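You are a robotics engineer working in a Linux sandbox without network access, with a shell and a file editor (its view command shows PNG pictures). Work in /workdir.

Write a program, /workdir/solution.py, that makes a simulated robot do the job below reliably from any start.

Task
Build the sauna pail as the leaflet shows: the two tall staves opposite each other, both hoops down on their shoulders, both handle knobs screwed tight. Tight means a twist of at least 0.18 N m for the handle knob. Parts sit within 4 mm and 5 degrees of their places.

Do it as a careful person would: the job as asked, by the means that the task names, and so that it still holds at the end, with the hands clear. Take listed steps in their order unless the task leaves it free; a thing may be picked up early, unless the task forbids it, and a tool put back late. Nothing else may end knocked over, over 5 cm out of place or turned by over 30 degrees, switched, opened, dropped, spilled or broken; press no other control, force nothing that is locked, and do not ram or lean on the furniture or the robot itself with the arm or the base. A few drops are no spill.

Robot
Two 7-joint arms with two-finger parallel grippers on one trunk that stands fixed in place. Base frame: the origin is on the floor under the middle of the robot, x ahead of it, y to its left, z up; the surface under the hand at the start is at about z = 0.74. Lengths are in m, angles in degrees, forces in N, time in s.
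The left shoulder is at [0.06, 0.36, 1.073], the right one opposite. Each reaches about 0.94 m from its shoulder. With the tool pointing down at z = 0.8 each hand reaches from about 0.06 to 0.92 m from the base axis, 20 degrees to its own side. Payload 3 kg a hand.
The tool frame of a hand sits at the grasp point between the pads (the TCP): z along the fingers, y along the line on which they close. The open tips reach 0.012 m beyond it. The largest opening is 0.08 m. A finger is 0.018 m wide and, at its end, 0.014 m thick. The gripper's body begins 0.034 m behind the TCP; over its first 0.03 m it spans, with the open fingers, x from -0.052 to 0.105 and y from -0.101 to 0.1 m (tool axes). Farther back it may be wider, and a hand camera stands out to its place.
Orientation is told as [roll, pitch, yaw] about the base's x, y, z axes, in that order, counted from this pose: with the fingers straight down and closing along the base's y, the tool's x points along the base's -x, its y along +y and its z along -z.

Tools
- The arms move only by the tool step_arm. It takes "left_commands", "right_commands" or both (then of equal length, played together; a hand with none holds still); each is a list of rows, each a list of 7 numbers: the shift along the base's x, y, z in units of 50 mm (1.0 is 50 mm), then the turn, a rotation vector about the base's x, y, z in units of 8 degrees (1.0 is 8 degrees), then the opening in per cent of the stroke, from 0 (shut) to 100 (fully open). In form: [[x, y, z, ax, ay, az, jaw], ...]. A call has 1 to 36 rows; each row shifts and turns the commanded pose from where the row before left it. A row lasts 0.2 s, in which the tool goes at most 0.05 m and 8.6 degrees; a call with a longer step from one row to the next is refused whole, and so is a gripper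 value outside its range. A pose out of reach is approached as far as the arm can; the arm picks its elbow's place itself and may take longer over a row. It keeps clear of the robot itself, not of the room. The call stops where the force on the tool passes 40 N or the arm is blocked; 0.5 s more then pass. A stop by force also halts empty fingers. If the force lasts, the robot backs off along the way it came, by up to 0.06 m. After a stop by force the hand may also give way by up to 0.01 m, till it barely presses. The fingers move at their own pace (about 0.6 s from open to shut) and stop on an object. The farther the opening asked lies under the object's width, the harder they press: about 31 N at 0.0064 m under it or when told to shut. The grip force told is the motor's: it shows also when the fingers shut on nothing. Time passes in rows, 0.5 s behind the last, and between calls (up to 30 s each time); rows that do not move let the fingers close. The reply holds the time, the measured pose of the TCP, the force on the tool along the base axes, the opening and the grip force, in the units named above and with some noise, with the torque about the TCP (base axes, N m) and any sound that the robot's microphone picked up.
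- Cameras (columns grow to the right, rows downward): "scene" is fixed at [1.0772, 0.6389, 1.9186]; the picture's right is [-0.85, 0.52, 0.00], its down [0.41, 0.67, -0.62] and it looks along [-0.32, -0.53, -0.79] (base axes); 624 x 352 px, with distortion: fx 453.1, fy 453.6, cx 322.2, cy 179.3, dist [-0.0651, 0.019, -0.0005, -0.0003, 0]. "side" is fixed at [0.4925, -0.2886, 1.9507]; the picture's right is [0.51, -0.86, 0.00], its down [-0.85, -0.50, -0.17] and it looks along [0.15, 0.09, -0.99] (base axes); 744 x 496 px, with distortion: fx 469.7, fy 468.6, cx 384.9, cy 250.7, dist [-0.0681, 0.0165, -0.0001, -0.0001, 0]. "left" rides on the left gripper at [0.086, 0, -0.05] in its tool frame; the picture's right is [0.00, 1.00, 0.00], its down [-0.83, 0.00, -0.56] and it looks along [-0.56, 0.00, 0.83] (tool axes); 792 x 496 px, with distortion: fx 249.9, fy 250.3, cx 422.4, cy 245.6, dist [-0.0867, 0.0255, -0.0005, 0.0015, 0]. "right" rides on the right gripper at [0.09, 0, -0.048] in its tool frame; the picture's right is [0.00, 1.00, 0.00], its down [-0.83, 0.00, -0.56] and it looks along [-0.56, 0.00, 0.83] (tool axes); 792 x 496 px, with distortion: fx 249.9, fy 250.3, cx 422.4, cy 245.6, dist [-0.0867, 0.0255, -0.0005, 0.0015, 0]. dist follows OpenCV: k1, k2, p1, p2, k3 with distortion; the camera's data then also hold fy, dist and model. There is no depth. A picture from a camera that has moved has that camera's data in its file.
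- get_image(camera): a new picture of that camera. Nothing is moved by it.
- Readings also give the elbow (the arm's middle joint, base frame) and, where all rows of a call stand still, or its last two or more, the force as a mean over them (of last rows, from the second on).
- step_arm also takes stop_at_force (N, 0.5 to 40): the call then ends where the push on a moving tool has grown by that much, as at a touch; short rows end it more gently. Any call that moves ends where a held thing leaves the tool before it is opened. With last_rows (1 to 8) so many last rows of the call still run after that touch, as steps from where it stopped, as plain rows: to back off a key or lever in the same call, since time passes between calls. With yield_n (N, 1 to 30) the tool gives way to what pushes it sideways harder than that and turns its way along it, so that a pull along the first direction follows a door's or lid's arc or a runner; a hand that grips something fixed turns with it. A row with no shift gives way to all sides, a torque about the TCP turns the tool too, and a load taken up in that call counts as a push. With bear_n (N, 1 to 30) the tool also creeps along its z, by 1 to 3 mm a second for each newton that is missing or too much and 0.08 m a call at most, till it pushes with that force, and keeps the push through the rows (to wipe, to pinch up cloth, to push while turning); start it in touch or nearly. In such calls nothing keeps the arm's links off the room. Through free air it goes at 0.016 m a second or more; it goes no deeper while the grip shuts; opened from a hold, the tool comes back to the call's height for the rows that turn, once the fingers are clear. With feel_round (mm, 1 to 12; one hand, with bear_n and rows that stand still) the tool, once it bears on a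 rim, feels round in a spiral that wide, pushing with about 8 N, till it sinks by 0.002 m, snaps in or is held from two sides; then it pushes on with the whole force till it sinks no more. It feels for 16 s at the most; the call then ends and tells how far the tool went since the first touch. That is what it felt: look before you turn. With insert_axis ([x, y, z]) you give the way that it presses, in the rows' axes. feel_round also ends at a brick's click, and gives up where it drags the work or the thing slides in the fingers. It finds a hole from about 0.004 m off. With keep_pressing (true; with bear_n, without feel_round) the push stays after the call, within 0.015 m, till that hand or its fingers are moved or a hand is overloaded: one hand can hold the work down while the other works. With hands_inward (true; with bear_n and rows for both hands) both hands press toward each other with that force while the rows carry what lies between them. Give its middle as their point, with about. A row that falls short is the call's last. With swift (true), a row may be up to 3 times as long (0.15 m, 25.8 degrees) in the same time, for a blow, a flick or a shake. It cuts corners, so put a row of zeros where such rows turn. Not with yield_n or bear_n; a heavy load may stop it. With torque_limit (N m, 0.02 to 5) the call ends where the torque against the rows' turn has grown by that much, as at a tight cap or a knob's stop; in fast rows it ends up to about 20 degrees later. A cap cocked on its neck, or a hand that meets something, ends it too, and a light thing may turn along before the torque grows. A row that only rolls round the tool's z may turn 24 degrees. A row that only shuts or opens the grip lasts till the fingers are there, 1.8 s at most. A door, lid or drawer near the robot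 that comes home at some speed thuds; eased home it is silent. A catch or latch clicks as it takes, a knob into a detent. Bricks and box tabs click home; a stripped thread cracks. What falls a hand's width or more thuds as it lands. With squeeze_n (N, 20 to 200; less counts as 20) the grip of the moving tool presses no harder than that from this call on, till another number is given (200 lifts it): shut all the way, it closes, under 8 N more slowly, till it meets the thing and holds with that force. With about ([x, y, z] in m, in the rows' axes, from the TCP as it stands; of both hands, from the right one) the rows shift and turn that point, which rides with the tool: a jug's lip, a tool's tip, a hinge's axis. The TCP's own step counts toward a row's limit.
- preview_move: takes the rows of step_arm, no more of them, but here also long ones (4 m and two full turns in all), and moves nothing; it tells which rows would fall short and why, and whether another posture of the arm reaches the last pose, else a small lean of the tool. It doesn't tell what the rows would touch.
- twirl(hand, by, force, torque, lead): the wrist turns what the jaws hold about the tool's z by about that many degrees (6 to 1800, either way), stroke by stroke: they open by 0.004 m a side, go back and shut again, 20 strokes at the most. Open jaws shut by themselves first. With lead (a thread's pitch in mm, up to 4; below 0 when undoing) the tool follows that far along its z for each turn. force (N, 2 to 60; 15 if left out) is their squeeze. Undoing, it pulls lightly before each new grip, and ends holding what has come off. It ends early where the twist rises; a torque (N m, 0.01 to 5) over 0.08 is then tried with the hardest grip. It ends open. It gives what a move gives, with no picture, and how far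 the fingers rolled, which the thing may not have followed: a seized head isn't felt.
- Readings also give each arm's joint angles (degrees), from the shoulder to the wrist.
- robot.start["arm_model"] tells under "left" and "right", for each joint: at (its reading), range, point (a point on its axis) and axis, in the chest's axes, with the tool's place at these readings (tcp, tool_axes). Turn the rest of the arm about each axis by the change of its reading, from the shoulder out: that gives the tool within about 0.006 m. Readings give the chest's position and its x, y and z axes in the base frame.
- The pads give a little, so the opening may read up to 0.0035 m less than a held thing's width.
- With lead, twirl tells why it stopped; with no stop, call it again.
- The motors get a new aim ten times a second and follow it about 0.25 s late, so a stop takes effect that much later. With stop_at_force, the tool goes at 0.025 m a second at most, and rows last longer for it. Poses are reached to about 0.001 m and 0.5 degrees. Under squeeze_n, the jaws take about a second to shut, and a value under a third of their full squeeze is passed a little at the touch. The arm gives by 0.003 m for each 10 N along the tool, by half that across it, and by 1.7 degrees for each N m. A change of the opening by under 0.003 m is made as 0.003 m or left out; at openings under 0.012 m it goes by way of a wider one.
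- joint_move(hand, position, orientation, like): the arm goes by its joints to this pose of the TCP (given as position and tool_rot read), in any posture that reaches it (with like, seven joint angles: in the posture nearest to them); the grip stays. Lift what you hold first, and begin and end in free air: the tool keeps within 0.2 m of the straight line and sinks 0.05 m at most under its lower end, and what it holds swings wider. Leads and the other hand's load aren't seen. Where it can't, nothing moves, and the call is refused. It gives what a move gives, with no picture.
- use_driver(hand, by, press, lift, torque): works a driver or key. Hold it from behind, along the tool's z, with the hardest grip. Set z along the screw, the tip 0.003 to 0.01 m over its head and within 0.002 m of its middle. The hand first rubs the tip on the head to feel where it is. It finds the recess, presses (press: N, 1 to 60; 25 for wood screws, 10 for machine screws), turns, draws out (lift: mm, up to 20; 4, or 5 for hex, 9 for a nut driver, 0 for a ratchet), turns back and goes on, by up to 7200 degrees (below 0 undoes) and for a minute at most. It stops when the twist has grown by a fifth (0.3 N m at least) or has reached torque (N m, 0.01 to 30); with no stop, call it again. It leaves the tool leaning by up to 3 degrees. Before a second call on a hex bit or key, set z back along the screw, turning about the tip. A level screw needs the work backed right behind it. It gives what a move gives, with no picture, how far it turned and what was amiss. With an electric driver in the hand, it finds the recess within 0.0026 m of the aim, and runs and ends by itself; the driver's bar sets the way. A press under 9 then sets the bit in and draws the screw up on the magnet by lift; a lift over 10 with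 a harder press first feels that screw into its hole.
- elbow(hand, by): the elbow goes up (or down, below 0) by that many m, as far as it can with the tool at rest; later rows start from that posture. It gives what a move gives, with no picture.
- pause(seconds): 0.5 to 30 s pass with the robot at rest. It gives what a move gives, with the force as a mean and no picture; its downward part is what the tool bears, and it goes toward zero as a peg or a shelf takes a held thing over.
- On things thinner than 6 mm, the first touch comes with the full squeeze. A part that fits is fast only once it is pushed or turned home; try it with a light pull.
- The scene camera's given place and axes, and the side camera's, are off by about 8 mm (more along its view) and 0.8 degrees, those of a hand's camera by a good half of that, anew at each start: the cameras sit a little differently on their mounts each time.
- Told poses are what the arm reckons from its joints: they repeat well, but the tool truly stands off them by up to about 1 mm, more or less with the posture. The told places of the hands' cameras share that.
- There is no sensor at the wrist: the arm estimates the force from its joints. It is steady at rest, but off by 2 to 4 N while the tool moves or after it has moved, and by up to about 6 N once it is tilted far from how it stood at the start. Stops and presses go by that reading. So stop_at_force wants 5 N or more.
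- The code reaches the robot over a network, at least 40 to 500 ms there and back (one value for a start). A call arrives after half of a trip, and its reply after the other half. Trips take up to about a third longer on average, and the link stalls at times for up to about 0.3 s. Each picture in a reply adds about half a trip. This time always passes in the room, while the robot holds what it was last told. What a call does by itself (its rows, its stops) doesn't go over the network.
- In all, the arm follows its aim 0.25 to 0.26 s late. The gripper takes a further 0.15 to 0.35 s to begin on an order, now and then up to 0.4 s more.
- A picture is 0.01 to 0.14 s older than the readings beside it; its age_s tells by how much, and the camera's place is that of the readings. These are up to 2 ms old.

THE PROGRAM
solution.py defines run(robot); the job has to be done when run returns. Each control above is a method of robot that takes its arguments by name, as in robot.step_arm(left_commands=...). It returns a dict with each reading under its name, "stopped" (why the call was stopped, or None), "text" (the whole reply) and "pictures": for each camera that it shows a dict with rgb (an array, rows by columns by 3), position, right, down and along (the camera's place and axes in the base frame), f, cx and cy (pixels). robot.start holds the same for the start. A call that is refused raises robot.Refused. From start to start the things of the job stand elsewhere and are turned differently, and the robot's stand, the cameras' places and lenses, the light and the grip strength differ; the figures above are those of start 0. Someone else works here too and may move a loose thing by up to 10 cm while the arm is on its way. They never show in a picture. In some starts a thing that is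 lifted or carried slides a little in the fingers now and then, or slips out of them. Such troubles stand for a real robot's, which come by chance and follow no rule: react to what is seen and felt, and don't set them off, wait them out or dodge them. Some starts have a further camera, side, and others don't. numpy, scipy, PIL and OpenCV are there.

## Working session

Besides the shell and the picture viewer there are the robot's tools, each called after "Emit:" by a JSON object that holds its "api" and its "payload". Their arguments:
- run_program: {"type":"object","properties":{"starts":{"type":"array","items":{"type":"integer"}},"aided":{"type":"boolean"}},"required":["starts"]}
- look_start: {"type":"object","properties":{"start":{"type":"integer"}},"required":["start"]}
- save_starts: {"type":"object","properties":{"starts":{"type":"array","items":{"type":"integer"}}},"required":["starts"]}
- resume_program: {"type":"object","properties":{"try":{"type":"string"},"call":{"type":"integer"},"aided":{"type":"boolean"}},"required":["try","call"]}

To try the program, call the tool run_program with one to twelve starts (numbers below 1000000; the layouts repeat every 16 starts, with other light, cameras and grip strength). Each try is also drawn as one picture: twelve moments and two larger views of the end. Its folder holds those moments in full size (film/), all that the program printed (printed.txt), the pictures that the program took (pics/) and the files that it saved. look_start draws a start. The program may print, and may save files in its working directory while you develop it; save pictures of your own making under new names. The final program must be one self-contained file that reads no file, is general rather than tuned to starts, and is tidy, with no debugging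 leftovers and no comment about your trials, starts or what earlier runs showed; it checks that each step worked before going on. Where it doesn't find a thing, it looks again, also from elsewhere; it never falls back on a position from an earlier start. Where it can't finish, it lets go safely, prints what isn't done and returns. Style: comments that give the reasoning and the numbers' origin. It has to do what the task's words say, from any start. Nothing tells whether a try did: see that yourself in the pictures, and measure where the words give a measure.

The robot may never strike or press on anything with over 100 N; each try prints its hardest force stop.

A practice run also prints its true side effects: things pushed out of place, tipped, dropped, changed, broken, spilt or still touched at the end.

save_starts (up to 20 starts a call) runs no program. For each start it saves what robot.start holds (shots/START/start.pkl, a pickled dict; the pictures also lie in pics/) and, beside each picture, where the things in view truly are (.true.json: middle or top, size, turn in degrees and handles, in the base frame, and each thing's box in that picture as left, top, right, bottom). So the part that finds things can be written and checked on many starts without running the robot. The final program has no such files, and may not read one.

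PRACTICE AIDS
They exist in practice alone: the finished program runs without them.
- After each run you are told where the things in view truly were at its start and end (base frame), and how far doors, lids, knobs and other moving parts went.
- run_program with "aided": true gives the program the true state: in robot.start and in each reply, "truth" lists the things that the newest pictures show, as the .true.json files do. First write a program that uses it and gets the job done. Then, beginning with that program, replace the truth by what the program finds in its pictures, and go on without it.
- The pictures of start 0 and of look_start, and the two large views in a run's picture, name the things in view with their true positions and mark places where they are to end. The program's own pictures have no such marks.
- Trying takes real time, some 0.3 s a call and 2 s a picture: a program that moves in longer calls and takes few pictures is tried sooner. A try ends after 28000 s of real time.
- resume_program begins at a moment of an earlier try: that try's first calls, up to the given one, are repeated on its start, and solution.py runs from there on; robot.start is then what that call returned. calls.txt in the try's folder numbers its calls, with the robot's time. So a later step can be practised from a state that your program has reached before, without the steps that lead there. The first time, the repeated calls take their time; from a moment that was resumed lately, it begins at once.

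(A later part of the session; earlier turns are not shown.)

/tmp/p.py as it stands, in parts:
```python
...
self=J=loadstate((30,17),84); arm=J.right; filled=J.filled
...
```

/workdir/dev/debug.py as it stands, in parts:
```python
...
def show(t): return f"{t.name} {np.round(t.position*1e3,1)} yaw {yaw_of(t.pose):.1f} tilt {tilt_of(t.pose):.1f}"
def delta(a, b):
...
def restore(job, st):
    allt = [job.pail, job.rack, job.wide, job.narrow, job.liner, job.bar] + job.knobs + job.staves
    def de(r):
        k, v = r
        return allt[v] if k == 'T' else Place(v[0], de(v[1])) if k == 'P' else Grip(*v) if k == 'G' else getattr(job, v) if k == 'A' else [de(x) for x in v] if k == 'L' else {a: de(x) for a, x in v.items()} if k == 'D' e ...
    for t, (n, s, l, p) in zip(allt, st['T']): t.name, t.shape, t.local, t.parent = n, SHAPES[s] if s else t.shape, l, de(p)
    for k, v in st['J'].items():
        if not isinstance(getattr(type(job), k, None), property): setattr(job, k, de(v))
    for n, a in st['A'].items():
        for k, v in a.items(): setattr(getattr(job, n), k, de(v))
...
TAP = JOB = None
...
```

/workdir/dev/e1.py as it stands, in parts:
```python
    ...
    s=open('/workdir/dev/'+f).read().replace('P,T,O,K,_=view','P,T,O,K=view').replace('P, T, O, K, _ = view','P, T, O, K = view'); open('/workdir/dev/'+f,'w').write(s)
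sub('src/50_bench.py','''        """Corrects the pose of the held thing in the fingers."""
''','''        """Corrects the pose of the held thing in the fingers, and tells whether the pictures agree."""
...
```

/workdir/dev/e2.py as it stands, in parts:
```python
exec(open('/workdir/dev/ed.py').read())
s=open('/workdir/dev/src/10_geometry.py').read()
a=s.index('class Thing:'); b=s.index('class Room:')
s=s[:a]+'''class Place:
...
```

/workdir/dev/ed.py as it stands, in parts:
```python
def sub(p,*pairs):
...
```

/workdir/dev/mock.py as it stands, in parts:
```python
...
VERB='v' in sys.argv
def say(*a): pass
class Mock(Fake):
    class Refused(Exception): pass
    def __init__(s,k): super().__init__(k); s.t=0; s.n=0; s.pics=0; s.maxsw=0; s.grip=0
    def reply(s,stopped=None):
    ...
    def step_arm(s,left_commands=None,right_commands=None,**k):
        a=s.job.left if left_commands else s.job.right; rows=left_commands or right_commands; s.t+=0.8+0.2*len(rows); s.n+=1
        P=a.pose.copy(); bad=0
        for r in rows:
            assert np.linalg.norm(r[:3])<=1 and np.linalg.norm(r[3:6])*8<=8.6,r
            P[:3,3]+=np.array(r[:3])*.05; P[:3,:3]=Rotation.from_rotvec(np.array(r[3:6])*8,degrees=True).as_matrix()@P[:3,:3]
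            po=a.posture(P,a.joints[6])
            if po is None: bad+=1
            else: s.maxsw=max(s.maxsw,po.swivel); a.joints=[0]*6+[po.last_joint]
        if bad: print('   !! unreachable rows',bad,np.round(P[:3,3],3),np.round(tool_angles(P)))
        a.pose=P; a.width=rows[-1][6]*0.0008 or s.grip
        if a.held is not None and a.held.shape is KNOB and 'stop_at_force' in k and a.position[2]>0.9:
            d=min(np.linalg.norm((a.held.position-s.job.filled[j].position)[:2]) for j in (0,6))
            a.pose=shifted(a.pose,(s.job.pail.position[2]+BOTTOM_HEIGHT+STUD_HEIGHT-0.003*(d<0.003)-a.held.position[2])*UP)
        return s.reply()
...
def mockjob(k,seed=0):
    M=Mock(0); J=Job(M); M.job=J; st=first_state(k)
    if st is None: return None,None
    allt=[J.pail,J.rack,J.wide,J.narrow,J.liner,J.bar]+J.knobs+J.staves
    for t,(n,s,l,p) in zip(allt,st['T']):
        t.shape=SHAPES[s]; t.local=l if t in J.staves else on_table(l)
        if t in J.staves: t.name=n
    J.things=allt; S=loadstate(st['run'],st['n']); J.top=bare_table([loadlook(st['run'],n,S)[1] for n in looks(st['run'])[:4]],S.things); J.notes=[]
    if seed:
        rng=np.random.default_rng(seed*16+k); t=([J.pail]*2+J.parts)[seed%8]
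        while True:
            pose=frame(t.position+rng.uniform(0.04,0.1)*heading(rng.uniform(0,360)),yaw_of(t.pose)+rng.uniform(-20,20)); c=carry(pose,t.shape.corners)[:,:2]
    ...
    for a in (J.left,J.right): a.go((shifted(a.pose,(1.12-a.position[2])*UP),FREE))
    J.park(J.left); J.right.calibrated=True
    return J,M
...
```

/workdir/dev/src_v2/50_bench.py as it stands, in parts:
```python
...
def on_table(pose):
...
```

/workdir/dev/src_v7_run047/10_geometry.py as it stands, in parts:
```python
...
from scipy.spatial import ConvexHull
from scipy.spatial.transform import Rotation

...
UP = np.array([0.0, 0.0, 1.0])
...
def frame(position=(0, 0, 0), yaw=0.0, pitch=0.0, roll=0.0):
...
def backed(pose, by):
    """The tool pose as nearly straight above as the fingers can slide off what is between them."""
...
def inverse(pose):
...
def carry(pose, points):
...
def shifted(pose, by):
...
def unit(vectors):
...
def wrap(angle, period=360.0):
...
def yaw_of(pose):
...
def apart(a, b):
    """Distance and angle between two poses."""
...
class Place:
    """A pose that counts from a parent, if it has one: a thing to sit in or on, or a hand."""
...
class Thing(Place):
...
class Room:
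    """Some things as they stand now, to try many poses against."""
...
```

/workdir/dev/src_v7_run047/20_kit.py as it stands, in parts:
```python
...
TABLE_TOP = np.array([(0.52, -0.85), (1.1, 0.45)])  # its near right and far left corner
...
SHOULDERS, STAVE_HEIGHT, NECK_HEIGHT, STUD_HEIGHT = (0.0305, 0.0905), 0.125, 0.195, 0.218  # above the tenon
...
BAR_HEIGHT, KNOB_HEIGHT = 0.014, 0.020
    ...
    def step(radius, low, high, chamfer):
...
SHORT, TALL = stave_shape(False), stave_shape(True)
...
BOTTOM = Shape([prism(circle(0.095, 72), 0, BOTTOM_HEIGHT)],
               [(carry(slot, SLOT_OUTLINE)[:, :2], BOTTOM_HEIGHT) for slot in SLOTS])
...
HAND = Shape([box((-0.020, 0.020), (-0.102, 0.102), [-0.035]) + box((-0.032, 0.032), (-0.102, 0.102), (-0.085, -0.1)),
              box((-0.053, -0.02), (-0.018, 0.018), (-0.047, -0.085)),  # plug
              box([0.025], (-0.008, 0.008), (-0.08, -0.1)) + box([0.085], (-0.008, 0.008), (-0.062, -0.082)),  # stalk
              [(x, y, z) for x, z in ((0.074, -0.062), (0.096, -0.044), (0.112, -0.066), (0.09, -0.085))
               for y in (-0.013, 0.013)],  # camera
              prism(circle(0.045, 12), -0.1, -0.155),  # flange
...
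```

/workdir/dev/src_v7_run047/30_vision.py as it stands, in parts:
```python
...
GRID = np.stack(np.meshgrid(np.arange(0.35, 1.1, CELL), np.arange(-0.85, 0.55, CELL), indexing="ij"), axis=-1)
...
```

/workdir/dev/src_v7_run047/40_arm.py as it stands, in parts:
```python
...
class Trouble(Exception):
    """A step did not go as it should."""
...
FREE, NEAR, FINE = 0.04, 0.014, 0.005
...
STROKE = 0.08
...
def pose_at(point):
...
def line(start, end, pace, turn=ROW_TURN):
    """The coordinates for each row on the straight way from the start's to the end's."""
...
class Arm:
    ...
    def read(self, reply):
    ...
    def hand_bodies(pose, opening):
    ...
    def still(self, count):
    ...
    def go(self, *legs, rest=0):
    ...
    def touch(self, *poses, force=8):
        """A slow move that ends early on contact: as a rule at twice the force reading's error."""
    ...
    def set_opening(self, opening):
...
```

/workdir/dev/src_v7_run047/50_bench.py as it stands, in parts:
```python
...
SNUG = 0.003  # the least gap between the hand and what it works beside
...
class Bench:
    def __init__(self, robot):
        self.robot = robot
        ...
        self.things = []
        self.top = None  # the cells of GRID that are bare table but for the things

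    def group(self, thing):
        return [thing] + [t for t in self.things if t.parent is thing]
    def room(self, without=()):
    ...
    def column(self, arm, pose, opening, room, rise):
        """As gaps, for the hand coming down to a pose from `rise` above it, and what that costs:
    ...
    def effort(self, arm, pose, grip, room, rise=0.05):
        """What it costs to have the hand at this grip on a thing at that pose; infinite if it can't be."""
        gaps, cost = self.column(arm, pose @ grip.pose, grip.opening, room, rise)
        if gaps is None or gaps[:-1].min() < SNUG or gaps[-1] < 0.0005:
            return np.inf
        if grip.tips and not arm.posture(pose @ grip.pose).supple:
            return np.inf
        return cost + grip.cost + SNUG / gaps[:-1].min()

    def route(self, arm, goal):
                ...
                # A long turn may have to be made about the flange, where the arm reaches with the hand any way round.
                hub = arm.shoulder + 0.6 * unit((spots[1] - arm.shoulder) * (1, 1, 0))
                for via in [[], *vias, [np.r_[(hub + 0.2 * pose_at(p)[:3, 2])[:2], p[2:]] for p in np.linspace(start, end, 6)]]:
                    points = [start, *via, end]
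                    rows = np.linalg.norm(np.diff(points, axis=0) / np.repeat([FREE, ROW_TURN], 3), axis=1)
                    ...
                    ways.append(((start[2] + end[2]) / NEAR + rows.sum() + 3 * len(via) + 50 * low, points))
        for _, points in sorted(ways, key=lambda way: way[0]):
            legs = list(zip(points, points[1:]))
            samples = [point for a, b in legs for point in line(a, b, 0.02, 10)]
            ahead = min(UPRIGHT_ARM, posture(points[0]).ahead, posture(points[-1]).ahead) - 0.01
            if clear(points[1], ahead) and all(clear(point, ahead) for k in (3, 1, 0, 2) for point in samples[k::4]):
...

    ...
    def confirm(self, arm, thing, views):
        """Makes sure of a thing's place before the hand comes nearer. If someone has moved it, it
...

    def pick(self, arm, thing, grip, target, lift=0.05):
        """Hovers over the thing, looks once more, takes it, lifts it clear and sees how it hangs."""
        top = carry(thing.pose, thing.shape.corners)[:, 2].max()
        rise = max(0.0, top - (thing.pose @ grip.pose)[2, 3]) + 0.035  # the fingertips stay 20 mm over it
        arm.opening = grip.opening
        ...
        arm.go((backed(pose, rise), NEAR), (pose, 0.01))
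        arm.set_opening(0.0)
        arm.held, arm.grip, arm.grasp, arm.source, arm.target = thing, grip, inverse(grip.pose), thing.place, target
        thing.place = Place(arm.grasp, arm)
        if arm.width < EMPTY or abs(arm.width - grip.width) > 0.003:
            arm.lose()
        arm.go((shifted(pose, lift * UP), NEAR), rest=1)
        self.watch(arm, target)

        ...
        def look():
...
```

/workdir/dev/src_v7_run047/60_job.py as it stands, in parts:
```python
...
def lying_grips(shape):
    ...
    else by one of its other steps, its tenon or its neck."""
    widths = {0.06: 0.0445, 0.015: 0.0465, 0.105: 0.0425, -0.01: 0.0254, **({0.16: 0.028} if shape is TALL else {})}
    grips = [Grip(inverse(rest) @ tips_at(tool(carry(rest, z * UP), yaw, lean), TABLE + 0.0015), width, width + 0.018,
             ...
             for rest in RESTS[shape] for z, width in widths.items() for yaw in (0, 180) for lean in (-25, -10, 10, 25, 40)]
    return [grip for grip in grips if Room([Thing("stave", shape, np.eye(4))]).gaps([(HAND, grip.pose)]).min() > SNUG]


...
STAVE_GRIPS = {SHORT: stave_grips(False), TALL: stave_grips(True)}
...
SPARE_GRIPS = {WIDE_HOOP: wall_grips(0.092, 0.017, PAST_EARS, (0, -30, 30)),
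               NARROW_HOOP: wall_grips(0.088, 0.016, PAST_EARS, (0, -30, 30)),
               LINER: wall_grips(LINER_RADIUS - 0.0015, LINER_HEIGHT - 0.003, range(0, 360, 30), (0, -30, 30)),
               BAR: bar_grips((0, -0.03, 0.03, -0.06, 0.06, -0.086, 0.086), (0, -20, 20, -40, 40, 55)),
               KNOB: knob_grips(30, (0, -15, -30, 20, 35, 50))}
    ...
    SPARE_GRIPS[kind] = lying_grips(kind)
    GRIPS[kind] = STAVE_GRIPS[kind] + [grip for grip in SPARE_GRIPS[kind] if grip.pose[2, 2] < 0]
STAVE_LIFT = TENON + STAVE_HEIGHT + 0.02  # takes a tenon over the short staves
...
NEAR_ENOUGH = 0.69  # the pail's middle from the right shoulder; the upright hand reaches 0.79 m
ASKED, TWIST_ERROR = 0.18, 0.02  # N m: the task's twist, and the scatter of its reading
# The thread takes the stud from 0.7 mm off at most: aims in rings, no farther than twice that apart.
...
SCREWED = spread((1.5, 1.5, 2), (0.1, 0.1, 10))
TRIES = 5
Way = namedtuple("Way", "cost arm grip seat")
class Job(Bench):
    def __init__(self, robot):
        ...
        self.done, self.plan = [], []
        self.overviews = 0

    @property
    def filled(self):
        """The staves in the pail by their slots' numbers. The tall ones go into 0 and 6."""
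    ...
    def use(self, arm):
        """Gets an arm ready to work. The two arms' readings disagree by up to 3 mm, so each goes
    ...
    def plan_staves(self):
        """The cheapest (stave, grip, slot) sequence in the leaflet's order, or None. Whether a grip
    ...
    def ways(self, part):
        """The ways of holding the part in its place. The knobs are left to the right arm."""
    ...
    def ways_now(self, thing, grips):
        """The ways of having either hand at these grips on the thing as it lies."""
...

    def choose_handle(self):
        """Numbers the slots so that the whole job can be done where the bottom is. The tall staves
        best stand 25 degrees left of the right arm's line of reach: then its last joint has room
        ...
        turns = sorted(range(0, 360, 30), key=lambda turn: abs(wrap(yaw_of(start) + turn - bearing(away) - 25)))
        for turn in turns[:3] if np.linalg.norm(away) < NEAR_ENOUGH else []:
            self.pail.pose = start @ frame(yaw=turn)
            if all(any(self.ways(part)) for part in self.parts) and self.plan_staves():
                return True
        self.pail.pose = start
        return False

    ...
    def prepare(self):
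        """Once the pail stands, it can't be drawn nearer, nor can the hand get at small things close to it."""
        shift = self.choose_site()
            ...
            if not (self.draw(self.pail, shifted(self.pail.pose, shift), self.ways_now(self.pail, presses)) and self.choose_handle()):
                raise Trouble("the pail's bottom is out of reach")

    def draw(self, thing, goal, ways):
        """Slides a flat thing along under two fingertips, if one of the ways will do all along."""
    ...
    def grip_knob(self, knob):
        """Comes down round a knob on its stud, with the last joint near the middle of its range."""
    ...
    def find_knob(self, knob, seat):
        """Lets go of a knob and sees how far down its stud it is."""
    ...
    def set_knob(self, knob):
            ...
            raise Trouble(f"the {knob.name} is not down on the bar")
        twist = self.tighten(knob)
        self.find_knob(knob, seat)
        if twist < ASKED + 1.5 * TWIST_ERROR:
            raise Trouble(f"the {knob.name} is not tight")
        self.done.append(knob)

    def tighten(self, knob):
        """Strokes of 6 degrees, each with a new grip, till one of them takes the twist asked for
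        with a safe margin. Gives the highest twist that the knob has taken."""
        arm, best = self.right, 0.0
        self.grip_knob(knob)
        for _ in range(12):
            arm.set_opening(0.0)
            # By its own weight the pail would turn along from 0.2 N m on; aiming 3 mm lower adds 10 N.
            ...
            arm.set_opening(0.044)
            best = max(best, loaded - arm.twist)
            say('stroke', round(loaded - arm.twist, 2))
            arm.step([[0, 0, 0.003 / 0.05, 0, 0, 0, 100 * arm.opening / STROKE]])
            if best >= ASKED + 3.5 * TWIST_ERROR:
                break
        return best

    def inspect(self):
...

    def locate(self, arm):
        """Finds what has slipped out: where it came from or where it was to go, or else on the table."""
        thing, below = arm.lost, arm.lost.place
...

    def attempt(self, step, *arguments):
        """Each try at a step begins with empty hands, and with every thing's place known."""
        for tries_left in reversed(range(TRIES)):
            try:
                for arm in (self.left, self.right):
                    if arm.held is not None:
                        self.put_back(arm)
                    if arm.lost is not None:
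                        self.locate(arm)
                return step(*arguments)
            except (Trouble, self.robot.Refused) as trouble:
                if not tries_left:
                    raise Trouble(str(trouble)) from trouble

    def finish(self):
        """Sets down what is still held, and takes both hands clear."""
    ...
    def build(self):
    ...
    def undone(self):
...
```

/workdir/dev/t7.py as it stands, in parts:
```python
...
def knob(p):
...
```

```bash
cd /workdir/dev && cat > /tmp/e.py <<'EOF'
exec(open('/workdir/dev/ed.py').read())
sub('src/50_bench.py',
'''        self.top = None  # the cells of GRID that are bare table but for the things
''','''        self.top = None  # the cells of GRID that are bare table but for the things
        self.last_resort = False  # whether ways may be taken that are shunned at first
''',
'''        gaps, cost = self.column(arm, pose @ grip.pose, grip.opening, room, rise)
        if gaps is None or gaps[:-1].min() < SNUG or gaps[-1] < 0.0005:
            return np.inf
        if grip.tips and not arm.posture(pose @ grip.pose).supple:
            return np.inf
''','''        if grip.tips and not self.last_resort:
            posture = arm.posture(pose @ grip.pose)
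            if posture is None or not posture.supple:
                return np.inf
        gaps, cost = self.column(arm, pose @ grip.pose, grip.opening, room, rise)
        if gaps is None or gaps[:-1].min() < SNUG or gaps[-1] < 0.0005:
            return np.inf
''',
'''    def pick(self, arm, thing, grip, target, lift=0.05):
        """Hovers over the thing, looks once more, takes it, lifts it clear and sees how it hangs."""
        top =''','''    def close_on(self, arm, thing, grip):
        """Hovers over the thing, looks once more and shuts the fingers on it. Gives the tool's pose."""
        top =''',
'''        arm.set_opening(0.0)
        arm.held, arm.grip,''','''        arm.set_opening(0.0)
        return pose

    def pick(self, arm, thing, grip, target, lift=0.05):
        """Takes the thing, lifts it clear and sees how it hangs."""
        pose = self.close_on(arm, thing, grip)
        arm.held, arm.grip,''')
sub('src/60_job.py',
'-0.01: 0.0254,','-0.0135: 0.0254,',
'''    return [grip for grip in grips if Room([Thing("stave", shape, np.eye(4))]).gaps([(HAND, grip.pose)]).min() > SNUG]
''','''    stave = Room([Thing("stave", shape, np.eye(4))])
    return [grip for grip in grips if stave.gaps(Arm.hand_bodies(grip.pose, grip.opening)).min() > SNUG]
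''',
'''STAVE_GRIPS[kind] + [grip for grip in SPARE_GRIPS[kind] if grip.pose[2, 2] < 0]''','''STAVE_GRIPS[kind] + [grip._replace(tips=True) for grip in SPARE_GRIPS[kind] if grip.pose[2, 2] < 0]''',
'''ASKED, TWIST_ERROR = 0.18, 0.02''','''ASKED, TWIST_ERROR = 0.18, 0.03''',
'''        self.overviews = 0
''','''        self.overviews = 0
        self.site = None  # the pail's pose when its first stave went in
''',
'''        for turn in turns[:3] if np.linalg.norm(away) < NEAR_ENOUGH else []:
            self.pail.pose = start @ frame(yaw=turn)
            if all(any(self.ways(part)) for part in self.parts) and self.plan_staves():
                return True
''','''        for turn in turns[:3]:
            self.pail.pose = start @ frame(yaw=turn)
            if self.can_finish():
                return True
''',
'''    def choose_handle(self):
''','''    def can_finish(self):
        """Whether all that is still missing can be set in its place where the pail stands."""
        return (np.linalg.norm((self.pail.position - self.right.shoulder)[:2]) < NEAR_ENOUGH
                and all(any(self.ways(part)) for part in self.parts if part not in self.done)
                and (len(self.filled) == 12 or self.plan_staves()))

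    def choose_handle(self):
''',
'''        """Once the pail stands, it can't be drawn nearer, nor can the hand get at small things close to it."""''',
'''        """Once the staves stand, the hand can't get at the bottom, nor at small things close to it."""''',
'''                raise Trouble("the pail's bottom is out of reach")
''','''                raise Trouble("the pail's bottom is out of reach")
        self.site = self.pail.pose
''',
'''        twist = self.tighten(knob)
        self.find_knob(knob, seat)
        if twist < ASKED + 1.5 * TWIST_ERROR:
            raise Trouble(f"the {knob.name} is not tight")
''','''        twist = self.tighten(knob)
        self.find_knob(knob, seat)
        if twist < ASKED + TWIST_ERROR:
            raise Trouble(f"the {knob.name} is not tight")
        print(f"The {knob.name} has taken {twist:.2f} N m.")
''',
'''        """Strokes of 6 degrees, each with a new grip, till one of them takes the twist asked for
        with a safe margin. Gives the highest twist that the knob has taken."""
        arm, best = self.right, 0.0
        self.grip_knob(knob)
        for _ in range(12):
''','''        """Strokes of 6 degrees, each with a new grip, till two of them have taken the twist asked for
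        with a safe margin: one reading alone may be chance. Gives the lower of those two."""
        arm, twists = self.right, [0.0]
        self.grip_knob(knob)
        for _ in range(14):
''',
'''            best = max(best, loaded - arm.twist)
''','''            twists = sorted(twists + [loaded - arm.twist])
''',
'''            if best >= ASKED + 3.5 * TWIST_ERROR:
                break
        return best
''','''            if twists[-2] >= ASKED + 2 * TWIST_ERROR:
                break
        return twists[-2]
''',
'''    def locate(self, arm):
''','''    def tow_back(self):
        """Pulls the pail back to its site by a stave, best by a short one that goes ahead: then the
        pull is low, and square to the pads."""
        start, others = self.pail.pose, self.room(self.group(self.pail))
        turn, shift = wrap(yaw_of(self.site) - yaw_of(start)), (self.site - start)[:3, 3]
        steps = [shifted(start, share * shift) @ frame(yaw=share * turn) for share in np.linspace(0.25, 1, 4)]
        if others.gaps((BOTTOM, step) for step in steps).min() < 0:
            return
        for stave in sorted(self.filled.values(), key=lambda stave: (stave.shape is TALL) - stave.pose[:3, 0] @ unit(shift)):
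            for _, arm, grip, _ in self.ways_now(stave, STAVE_GRIPS[stave.shape]):
                hold = stave.local @ grip.pose
                if all(self.effort(arm, step @ stave.local, grip, others) < np.inf for step in steps):
                    self.close_on(self.use(arm), stave, grip)
                    arm.touch(on_table(self.site) @ hold, force=20)
                    self.pail.pose = on_table(arm.pose @ inverse(hold))
                    arm.set_opening(grip.opening)
                    arm.go((backed(arm.pose, 0.06), NEAR), rest=1)
                    return self.confirm(arm, self.pail, [arm.look()])

    def locate(self, arm):
''',
'''        for tries_left in reversed(range(TRIES)):
            try:
''','''        for tries_left in reversed(range(TRIES)):
            self.last_resort = tries_left < 2
            try:
''',
'''                        self.locate(arm)
                return step''','''                        self.locate(arm)
                moved = self.filled and apart(self.pail.pose, self.site)[0] > 0.015
                if moved and (self.last_resort or not self.can_finish()):
                    self.tow_back()
                return step''')
EOF
python /tmp/e.py; cat t24.py; sed -i 's/^from scipy.spatial.transform import Rotation$/&/' src/10_geometry.py
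sed -i "s/J.park(J.left); J.right.calibrated=True/J.park(J.left); J.right.calibrated=True; J.site=J.pail.pose/" mock.py
sed -i "s/^    for n, a in st\['A'\].items():/    if getattr(job, 'site', None) is None: job.site = job.pail.pose\n&/" debug.py; grep -n "job.site" debug.py
cd /workdir; (OMP_NUM_THREADS=1 timeout 900 python dev/t24.py > /tmp/t24.txt 2>&1 &); head -30 runs/047_start56/calls.txt | cut -c1-200
```

```text
# dry run of the rescue of fallen staves
import sys
ks=[int(a) for a in sys.argv[1:] if a!='v']
exec(open('/workdir/dev/mock.py').read()); exec(open('/workdir/dev/drops.py').read())
P=pickle.load(open('/workdir/dev/fallen.pkl','rb'))
for k in ks or P:
    M=Mock(0); J=Job(M); M.job=J; restore(J,pickle.load(open(f'{rundir((38,k))}/state_{drops(38,k)[0][1]:03d}.pkl','rb'))); J.notes=[]
    t=J.right.lost; J.right.lost=None; t.pose=P[k]; t0=time.time()
    if abs(t.pose[2,0])>0.98 and t.position[2]<0.765: t.pose=min(lying_poses(t),key=lambda p:apart(p,t.pose)[1])
    try:
        J.rescue(t); J.notes.append(f'| {time.time()-t0:.0f}s')
        if t.shape is SHORT:
            for s,g,j in J.plan_staves() or []: s.place=Place(SLOTS[j],J.pail)
        J.notes.append(f'({len(J.filled)})')
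        if len(J.filled)<12: J.next_stave()
        pass; r='ok %d'%len(J.filled)
    except Trouble as e: r='TROUBLE '+str(e)
    print(k,r,f't={M.t:.0f} cpu={time.time()-t0:.0f} sw={M.maxsw:.0f}',' '.join(J.notes),flush=True)
54:    if getattr(job, 'site', None) is None: job.site = job.pail.pose
1 1.8 s step_arm
2 3.6 s step_arm
3 7.8 s step_arm
4 10.5 s step_arm
5 10.9 s get_image
6 14.7 s step_arm
7 15.2 s get_image
8 19.4 s step_arm
9 19.9 s get_image
10 24.2 s step_arm
11 24.7 s get_image
12 58.7 s step_arm
13 59.1 s get_image
14 66.8 s step_arm
15 70.4 s step_arm
16 70.9 s get_image
17 78.7 s step_arm
18 82.2 s step_arm
19 82.7 s get_image
20 97.7 s step_arm
21 102.7 s step_arm
22 103.2 s get_image
23 106.2 s step_arm
24 108.5 s step_arm
25 110.9 s step_arm
26 111.4 s get_image
27 115.6 s step_arm
28 117.6 s step_arm
29 118.1 s get_image
30 121.3 s step_arm
```

```bash
cd /workdir/dev && cat > /tmp/e.py <<'EOF'
exec(open('/workdir/dev/ed.py').read())
sub('src/60_job.py',
'''        return (np.linalg.norm((self.pail.position - self.right.shoulder)[:2]) < NEAR_ENOUGH
                and all(any(self.ways(part)) for part in self.parts if part not in self.done)
                and (len(self.filled) == 12 or self.plan_staves()))
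''','''        near = np.linalg.norm((self.pail.position - self.right.shoulder)[:2]) < NEAR_ENOUGH
        return (all(near and any(self.ways(part)) for part in self.parts if part not in self.done)
                and (len(self.filled) == 12 or self.plan_staves()))
''')
EOF
python /tmp/e.py
cat > m_tow.py <<'EOF'

def MAIN(robot):
    job = Job(robot); arm = job.right
    def away(shift, turn):
        home = job.site
        job.site = shifted(home, shift) @ frame(yaw=turn)
        job.tow_back(); print('towed away', show(job.pail), 'aim', np.round(job.site[:2, 3], 3), round(yaw_of(job.site)), TAP.n, 'can finish', bool(job.can_finish()))
        job.site = home
    try:
        away((0.07, 0.01, 0), 25)
        job.attempt(job.next_stave); print('after', show(job.pail), 'site', np.round(job.site[:2, 3], 3), round(yaw_of(job.site)), TAP.n)
        while len(job.filled) < 12: job.attempt(job.next_stave)
        job.attempt(job.set_part, job.wide)
        away((0.06, -0.04, 0), -20)
        job.attempt(job.set_part, job.narrow); print('after', show(job.pail), 'site', np.round(job.site[:2, 3], 3), round(yaw_of(job.site)), TAP.n)
        job.build()
        knob = job.knobs[1]
        for _ in range(3):
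            job.grip_knob(knob); out = []
            for _ in range(6):
                arm.set_opening(0.0)
                arm.step([[0, 0, -0.006 / 0.05, 0, 0, 0, 0]] + [[0, 0, 0, 0, 0, -3 / 8, 0]] * 2 + arm.still(1))
                loaded = arm.twist; arm.set_opening(0.044); out.append(round(loaded - arm.twist, 2))
                arm.step([[0, 0, 0.006 / 0.05, 0, 0, 0, 100 * arm.opening / STROKE]])
            seat = Place(job.filled[6].local @ frame((NECK_HEIGHT + BAR_HEIGHT) * UP), job.pail)
            job.find_knob(knob, seat); print('more', out, delta(seat.pose, knob.pose), show(job.pail))
    except Trouble as e: print('GAVE UP', e)
    job.finish(); print('undone', job.undone())
EOF
cd /workdir; grep "STATE" runs/047_start48/log.txt | head -8; cat /tmp/t24.txt | cut -c1-220
```

```text
  > STATE 20 next_stave 
  > STATE 54 next_stave 
  > STATE 68 next_stave 
  > STATE 84 next_stave 
  > STATE 98 next_stave 
  > STATE 111 next_stave 
  > STATE 124 next_stave 
  > STATE 143 next_stave 
16 TROUBLE the short stave is out of reach t=0 cpu=11 sw=0 | 4s (11)
```

```bash
cd /workdir && python dev/build.py dev dev/m_tow.py runs/047_start48 98
```

```text
(no output)
```

Emit:
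{"api": "resume_program", "payload": {"try": "047_start48", "call": 98}}

```text
start 48: the program ran to its end; ended at 1698 s after 470 calls; force stops 0; side effects: none; picture: runs/048_start48/film.png
truly, at the start (base frame, m): pail bottom middle [0.74, -0.18, 0.754], turned -86.0 degrees; tall handle stave middle [0.648, 0.231, 0.866], turned 85.0 degrees; short stave middle [0.557, -0.026, 0.819], turned 85.0 degrees; short stave middle [0.562, 0.026, 0.819], turned 85.0 degrees; short stave middle [0.567, 0.079, 0.819], turned 85.0 degrees; short stave middle [0.572, 0.132, 0.819], turned 85.0 degrees; short stave middle [0.577, 0.185, 0.819], turned 85.0 degrees; tall handle stave middle [0.643, 0.178, 0.866], turned 85.0 degrees; short stave middle [0.582, 0.237, 0.819], turned 85.0 degrees; short stave middle [0.623, -0.033, 0.819], turned 85.0 degrees; short stave middle [0.628, 0.02, 0.819], turned 85.0 degrees; short stave middle [0.633, 0.073, 0.819], turned 85.0 degrees; short stave middle [0.638, 0.126, 0.819], turned 85.0 degrees; wide hoop middle [0.805, 0.055, 0.752], turned -88.0 degrees; narrow hoop middle [0.819, -0.458, 0.747], turned -91.0 degrees; pail liner middle [0.632, -0.595, 0.809], turned -89.0 degrees
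truly, at the end (base frame, m): pail bottom middle [0.738, -0.213, 0.754], turned -103.0 degrees; tall handle stave middle [0.818, -0.188, 0.867], turned -74.0 degrees; short stave middle [0.82, -0.231, 0.82], turned -103.0 degrees; short stave middle [0.656, -0.194, 0.82], turned 77.0 degrees; short stave middle [0.676, -0.156, 0.82], turned 48.0 degrees; short stave middle [0.757, -0.131, 0.82], turned -15.0 degrees; short stave middle [0.713, -0.132, 0.82], turned 17.0 degrees; tall handle stave middle [0.658, -0.238, 0.867], turned 105.0 degrees; short stave middle [0.681, -0.274, 0.82], turned 137.0 degrees; short stave middle [0.8, -0.27, 0.82], turned -134.0 degrees; short stave middle [0.795, -0.151, 0.82], turned -41.0 degrees; short stave middle [0.763, -0.293, 0.82], turned -163.0 degrees; short stave middle [0.72, -0.295, 0.82], turned 167.0 degrees; wide hoop middle [0.739, -0.213, 0.81], turned -73.0 degrees; narrow hoop middle [0.738, -0.212, 0.865], turned -73.0 degrees; pail liner middle [0.738, -0.212, 0.837], turned -152.0 degrees
towed away pail [ 787.2 -188.   740.9] yaw 54.7 tilt 0.1 aim [ 0.792 -0.188] 58 106 can finish False
after pail [ 729.2 -197.9  741.1] yaw 35.5 tilt 0.1 site [ 0.722 -0.198] 33 131
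towed away pail [ 779.5 -238.9  741. ] yaw 15.0 tilt 0.1 aim [ 0.782 -0.238] 13 290 can finish False
after pail [ 726.6 -201.3  741.2] yaw 32.2 tilt 0.0 site [ 0.722 -0.198] 33 324
The first knob has taken 0.27 N m.
The second knob has taken 0.24 N m.
more [0.08, 0.05, 0.31, 0.34, 0.41, 0.34] [ 0.3 -0.8  2.4] [ 0.   0.  36.1] pail [ 728.9 -200.6  740.4] yaw 31.9 tilt 0.1
more [0.07, -0.07, 0.41, 0.39, 0.25, 0.3] [-0.7 -0.6  1.7] [  0.   -0.  -25.2] pail [ 734.2 -206.1  739.7] yaw 25.0 tilt 0.0
more [0.22, 0.03, 0.26, 0.35, 0.35, 0.32] [-0.5  0.1  2.2] [ -0.   -0.  -27.7] pail [ 739.5 -212.5  739.8] yaw 17.3 tilt 0.0
undone []
calls 568 clock 1697.6 cpu 112
```

```bash
cd /workdir; cat /tmp/t24.txt | cut -c1-240; grep -c -i -e crack runs/048_start48/log.txt; grep -h "heard" runs/048_start48/log.txt | sed 's/.*heard/heard/' | cut -c1-40 | sort | uniq -c; grep '> stroke' runs/048_start48/log.txt | awk '{printf "%s ", $3}'; echo; dev/lg.sh 048_start48 | sed -n '1,14p' | cut -c1-170; ps aux | grep -c "dev/t2"
```

```text
16 TROUBLE the short stave is out of reach t=0 cpu=11 sw=0 | 4s (11)
17 ok 2 t=124 cpu=11 sw=17 move tall stave(l,3cm,35,lean-80) L:tall stave | 9s (1)
18 TROUBLE the short stave is out of reach t=0 cpu=34 sw=0 | 1s (11)
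   !! unreachable rows 1 [ 0.725 -0.035  1.005] [119.  25.   0.]
19 ok 12 t=140 cpu=10 sw=47 draw short stave [ 4. 14.] | 4s (11) L:short stave
21 ok 12 t=147 cpu=15 sw=14 draw short stave [2. 3.] | 4s (11) move short stave(l,8cm,134,lean-80) L:short stave
23 ok 12 t=130 cpu=22 sw=17 | 3s (11) move short stave(l,20cm,151,lean-80) L:short stave
24 TROUBLE the short stave is out of reach t=33 cpu=32 sw=2 move short stave(r,18cm,90,lean-69) | 12s (11)
25 ok 12 t=114 cpu=14 sw=48 draw short stave [-4.  1.] | 2s (11) move short stave(r,21cm,60,lean-69)
28 ok 12 t=123 cpu=19 sw=45 draw short stave [-4. -1.] | 9s (11) L:short stave
0
0.11 -0.05 0.17 0.27 0.36 0.19 0.2 0.06 0.24 0.3 
#99 t=286.4 right rows=13 p=[0.7536, -0.1241, 0.9291] r=[-0.2, -30.4, -26.1] F=[-1.1, -0.3, -0.8] w=0.0359 g=0.2
 > arrived [-0. 0.6 -0.1] [0.1 -0.3 -0.4] posture (78, 1, (0.588), ([0.29, -0.27, 1.29])) elbow [0.27 -0.23 1.29]
 > track pail ok 0.96 n=219 moved [-0.1 -0.2 0.2] [0. 0.1 -0.3] -> pail [722.4 -198.6 741.1] yaw 33.2 tilt 0.1
#101 t=289.3 right rows=9 p=[0.753, -0.1254, 0.8802] r=[-0.1, -29.9, -26.6] F=[0.2, 0.1, -0.3] w=0.0359 g=0.1
#102 t=290.8 right rows=2 p=[0.7531, -0.1254, 0.8802] r=[-0.1, -29.9, -26.6] F=[0.3, 0.2, -0.4] w=0.0117 g=42.6
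#103 t=293.7 right rows=11 {'stop_at_force': 20} p=[0.7897, -0.1086, 0.88] r=[0.0, -29.9, -1.7] F=[-1.3, -1.6, 3.6] w=0.0117 g=43.5
#104 t=295.0 right rows=2 p=[0.7897, -0.1087, 0.8787] r=[0.1, -29.9, -1.7] F=[-0.1, -0.5, 1.2] w=0.0359 g=0.0
#105 t=297.3 right rows=8 p=[0.7897, -0.1086, 0.9396] r=[0.1, -30.0, -1.7] F=[-1.0, -0.1, -0.7] w=0.0359 g=0.1
 > track pail ok 0.99 n=238 moved [-1.9 4.6 0.9] [-0.1 -0.1 -3.6] -> pail [787.2 -188. 740.9] yaw 54.7 tilt 0.1
#107 t=305.8 right rows=36 p=[0.7518, -0.1141, 1.0047] r=[0.0, 0.1, -154.9] F=[-0.6, 0.5, -0.5] w=0.0359 g=0.1
#108 t=306.7 right rows=1 p=[0.7519, -0.1143, 1.0046] r=[0.0, 0.1, -155.0] F=[-0.3, 0.3, -0.4] w=0.0359 g=0.1
#109 t=308.2 elbow right rows=0 {'by': 0.02694160893416364} p=[0.7515, -0.1136, 1.0041] r=[0.0, 0.0, -155.0] F=[-0.4, 1.2, 0.1] w=0.0359 g=0.0
#110 t=310.7 right rows=9 p=[0.7536, -0.1159, 0.9293] r=[0.0, -0.1, -155.5] F=[0.3, -0.6, -0.4] w=0.0359 g=0.1
 > arrived [-0.3 0.7 -0.4] [0. -0.2 0.2] posture (-186, 1, (0.65), ([0.32, -0.27, 1.25])) elbow [0.33 -0.31 1.25]
1
```

View /workdir/runs/048_start48/film.png

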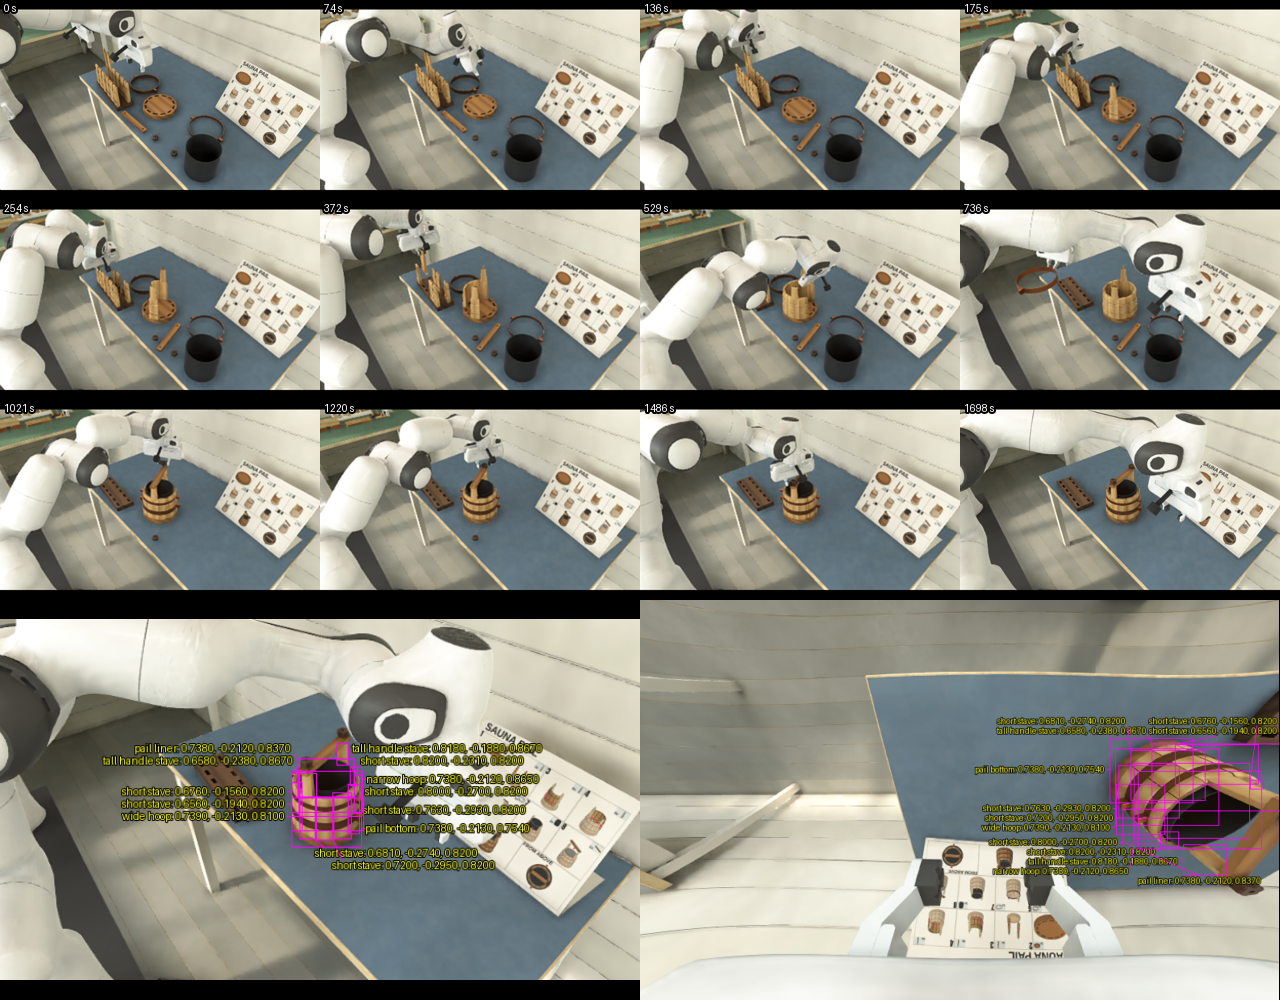

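```bash
cd /workdir/dev && cat > /tmp/e.py <<'EOF'
exec(open('/workdir/dev/ed.py').read())
sub('src/50_bench.py',
'''        if grip.tips and not self.last_resort:
            posture = arm.posture(pose @ grip.pose)
            if posture is None or not posture.supple:
                return np.inf
''','''        awkward = grip.tips and not getattr(arm.posture(pose @ grip.pose), "supple", False)
        if awkward and not self.last_resort:
            return np.inf
''','return cost + grip.cost + SNUG / gaps[:-1].min()','return cost + grip.cost + SNUG / gaps[:-1].min() + 5 * awkward')
sub('src/60_job.py','TRIES = 5','TRIES = 6',
'''        for tries_left in reversed(range(TRIES)):
            self.last_resort = tries_left < 2
''','''        for failures in range(TRIES):
            self.last_resort = failures >= 2
''','                if not tries_left:\n','                if failures == TRIES - 1:\n')
sub('mock.py','''            po=a.posture(P,a.joints[6])
            if po is None: bad+=1''','''            po=a.posture(P,a.joints[6])
            if a.held is not None:
                m=carry(P@a.held.local,a.held.shape.middle); out=max((TABLE_TOP[0]-m[:2]).max(),(m[:2]-TABLE_TOP[1]).max())
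                if out>0: o=s.out.setdefault(a.held.name,[0,0]); o[0]+=1; o[1]=max(o[1],round(100*out))
            if po is None: bad+=1''','s.maxsw=0; s.grip=0','s.maxsw=0; s.grip=0; s.out={}',"sw={M.maxsw:.0f}',' '.join(J.notes),flush=True)","sw={M.maxsw:.0f}',' '.join(J.notes) if VERB else '','OUT',M.out,flush=True)")
EOF
python /tmp/e.py; cd /workdir; (OMP_NUM_THREADS=1 timeout 250 python dev/mock.py q 0 1 4 > /tmp/mockA.txt 2>&1 &); OMP_NUM_THREADS=1 timeout 250 python dev/mock.py q 6 12 14; sleep 5; cat /tmp/mockA.txt; dev/lg.sh 048_start48 | sed -n '/STATE.*insert wide hoop/,/STATE.*set_part narrow/p' | grep -v -e '> track' -e '> follow' | head -14 | cut -c1-150
```

```text
The first knob has taken 0.30 N m.
The second knob has taken 0.30 N m.
6 ok phi=53 t=790 cpu=49 sw=53  OUT {'wide hoop': [12, 6]}
The first knob has taken 0.30 N m.
The second knob has taken 0.30 N m.
12 ok phi=33 t=818 cpu=36 sw=27  OUT {'wide hoop': [22, 12]}
The first knob has taken 0.30 N m.
The second knob has taken 0.30 N m.
14 ok phi=22 t=808 cpu=34 sw=16  OUT {}
The first knob has taken 0.30 N m.
The second knob has taken 0.30 N m.
0 ok phi=34 t=805 cpu=42 sw=22  OUT {'wide hoop': [23, 13]}
The first knob has taken 0.30 N m.
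The second knob has taken 0.30 N m.
1 ok phi=41 t=782 cpu=49 sw=18  OUT {'wide hoop': [21, 14]}
 > STATE 243 insert wide hoop
#244 t=671.7 right rows=23 p=[0.5994, -0.6312, 1.1101] r=[0.0, -0.1, -0.1] F=[0.7, 0.5, 0.2] w=0.0359 g=0.1
 > arrived [0.6 -1.2 -0.1] [0. -0.1 0.1] posture (-26, 1, (0.571), ([0.17, -0.42, 1.37])) elbow [0.18 -0.4 1.37]
#245 t=676.6 left rows=20 p=[0.6081, 0.1007, 0.8711] r=[0.0, 0.0, 0.0] F=[0.4, -0.6, 1.7] w=0.08 g=0.1
 > arrived [0.1 -0.9 0.1] [0. 0. 0.] posture (26, 1, (0.518), ([0.25, 0.27, 1.32])) elbow [0.25 0.28 1.32]
#247 t=680.8 left rows=15 p=[0.6079, 0.1026, 0.8714] r=[0.0, -15.0, 90.0] F=[-1.6, 0.3, 0.2] w=0.08 g=0.0
 > arrived [-1. 0.3 0.1] [0. 0. 0.] posture (114, 19, (0.544), ([0.22, 0.18, 1.3])) elbow [0.23 0.2 1.3]
#249 t=689.2 left rows=36 p=[0.6105, 0.102, 1.0066] r=[0.3, -14.9, -87.7] F=[-0.3, 0.6, 0.9] w=0.08 g=0.1
#250 t=690.3 left rows=2 p=[0.6106, 0.1018, 1.0068] r=[0.3, -14.9, -89.9] F=[-0.6, -0.5, 0.7] w=0.08 g=0.0
#251 t=693.6 left rows=13 p=[0.6083, 0.1018, 0.8705] r=[0.1, -15.1, -90.2] F=[-0.8, 0.5, 0.7] w=0.08 g=0.0
 > arrived [0.4 0.1 0.7] [-0. -0.1 0.2] posture (-88, 1, (0.502), ([0.25, 0.28, 1.33])) elbow [0.24 0.27 1.33]
#253 t=697.6 left rows=14 p=[0.6074, 0.1027, 0.8719] r=[0.0, -0.1, -170.0] F=[-0.2, -1.6, 0.3] w=0.08 g=0.1
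 > arrived [-0.6 -1.3 -0.7] [-0. -0.1 0.] posture (-144, 1, (0.518), ([0.25, 0.27, 1.32])) elbow [0.25 0.27 1.32]
 > shares [0.99 0.98 0.98 0.79]
```

```bash
cd /workdir/dev && cp -r src src_v8 && cat > /tmp/e.py <<'EOF'
exec(open('/workdir/dev/ed.py').read())
sub('src/50_bench.py',
'''                hub = arm.shoulder + 0.6 * unit((spots[1] - arm.shoulder) * (1, 1, 0))
                for via in [[], *vias, [np.r_[(hub + 0.2 * pose_at(p)[:3, 2])[:2], p[2:]] for p in np.linspace(start, end, 6)]]:
''','''                for hub in arm.shoulder + np.outer((0.6, 0.63, 0.66, 0.69), unit((spots[1] - arm.shoulder) * (1, 1, 0))):
                    vias.append([np.r_[(hub + 0.2 * pose_at(p)[:3, 2])[:2], p[2:]] for p in np.linspace(start, end, 6)])
                for via in [[], *vias]:
''',
'''        for _, points in sorted(ways, key=lambda way: way[0]):
            legs = list(zip(points, points[1:]))
            samples = [point for a, b in legs for point in line(a, b, 0.02, 10)]
''','''        # A load stays over the table if it can.
        ways.sort(key=lambda way: way[0])
        for edge, (_, points) in itertools.product((TABLE_TOP[0, 0], 0.47, 0) if arm.held else [0], ways):
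            legs = list(zip(points, points[1:]))
            samples = [point for a, b in legs for point in line(a, b, 0.02, 10)]
            if edge and any(carry(pose_at(point) @ arm.held.local, arm.held.shape.middle)[0] < edge for point in samples[::2]):
                continue
''')
EOF
python /tmp/e.py; cd /workdir; sed -i 's/^def say(\*a): pass/def say(*a): pass\n_print=print\ndef print(*a,**k):\n    if not str(a[0]).startswith("The "): _print(*a,**k)/' dev/mock.py; (OMP_NUM_THREADS=1 timeout 280 python dev/mock.py q 0 1 > /tmp/mockA.txt 2>&1 &); OMP_NUM_THREADS=1 timeout 280 python dev/mock.py q 6 12; sleep 5; cat /tmp/mockA.txt; dev/lg.sh 048_start48 | sed -n '/PICK left wide hoop/,/STATE.*set_part narrow/p' | grep -v -e '> track' -e '> follow' | head -14 | cut -c1-150
```

```text
6 ok phi=53 t=790 cpu=75 sw=53  OUT {'wide hoop': [12, 6]}
12 ok phi=33 t=820 cpu=50 sw=31  OUT {'wide hoop': [14, 4]}
0 ok phi=34 t=805 cpu=71 sw=22  OUT {'wide hoop': [23, 13]}
 > PICK left wide hoop [807.6 55.3 740.6] yaw 92.3 tilt 0.1 [92. 37. 0.] [0.108 0. 0.017]
#255 t=706.8 left rows=36 p=[0.6917, 0.1558, 1.0093] r=[0.0, 23.1, -7.9] F=[-2.7, 0.8, 2.2] w=0.0402 g=0.1
#256 t=710.4 left rows=15 p=[0.8048, 0.1661, 1.01] r=[0.3, 37.1, 92.2] F=[-0.5, 0.3, 1.0] w=0.0402 g=0.0
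#257 t=714.9 left rows=19 p=[0.803, 0.1627, 0.7997] r=[0.2, 37.0, 92.6] F=[0.3, 0.3, 1.1] w=0.0402 g=0.0
 > arrived [0.4 0.4 0.2] [0. 0. -0.2] posture (70, 2, (0.67), ([0.37, 0.31, 1.16])) elbow [0.37 0.28 1.16]
#259 t=718.9 left rows=9 p=[0.8034, 0.1647, 0.7578] r=[0.0, 36.8, 91.6] F=[-1.7, -0.3, 1.2] w=0.0402 g=0.0
#260 t=720.3 left rows=2 p=[0.8033, 0.1649, 0.7573] r=[0.0, 36.8, 91.6] F=[-1.3, -0.8, 0.7] w=0.014 g=43.0
#261 t=722.4 left rows=7 p=[0.8015, 0.1633, 0.807] r=[-0.1, 36.9, 91.6] F=[0.8, 0.6, -2.1] w=0.014 g=42.8
#263 t=735.5 left rows=36 p=[0.4918, 0.0406, 1.0059] r=[-0.6, 37.0, 25.9] F=[-0.6, -1.2, -0.5] w=0.014 g=42.7
#264 t=743.4 left rows=36 p=[0.7075, 0.0887, 1.0194] r=[0.1, 37.1, 176.0] F=[-0.3, 0.9, -0.9] w=0.014 g=42.7
#265 t=746.9 left rows=14 p=[0.6676, -0.1089, 1.0222] r=[-0.1, 37.2, 125.2] F=[0.9, 0.3, -1.7] w=0.014 g=43.0
#266 t=748.3 elbow left rows=0 {'by': 0.018609644875156928} p=[0.6679, -0.1093, 1.0226] r=[-0.2, 37.2, 125.2] F=[0.7, 1.6, -1.8] w=0.014 g=43.0
 > arrived [0.4 -1.7 1.8] [0.2 0.2 -0.2] posture (-204, 12, (0.579), ([0.27, 0.27, 1.31])) elbow [0.28 0.28 1.3]
#268 t=754.6 left rows=25 touch p=[0.6644, -0.1081, 0.9193] r=[0.1, 37.7, 124.9] F=[-0.3, 0.1, -0.7] w=0.014 g=43.2
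```

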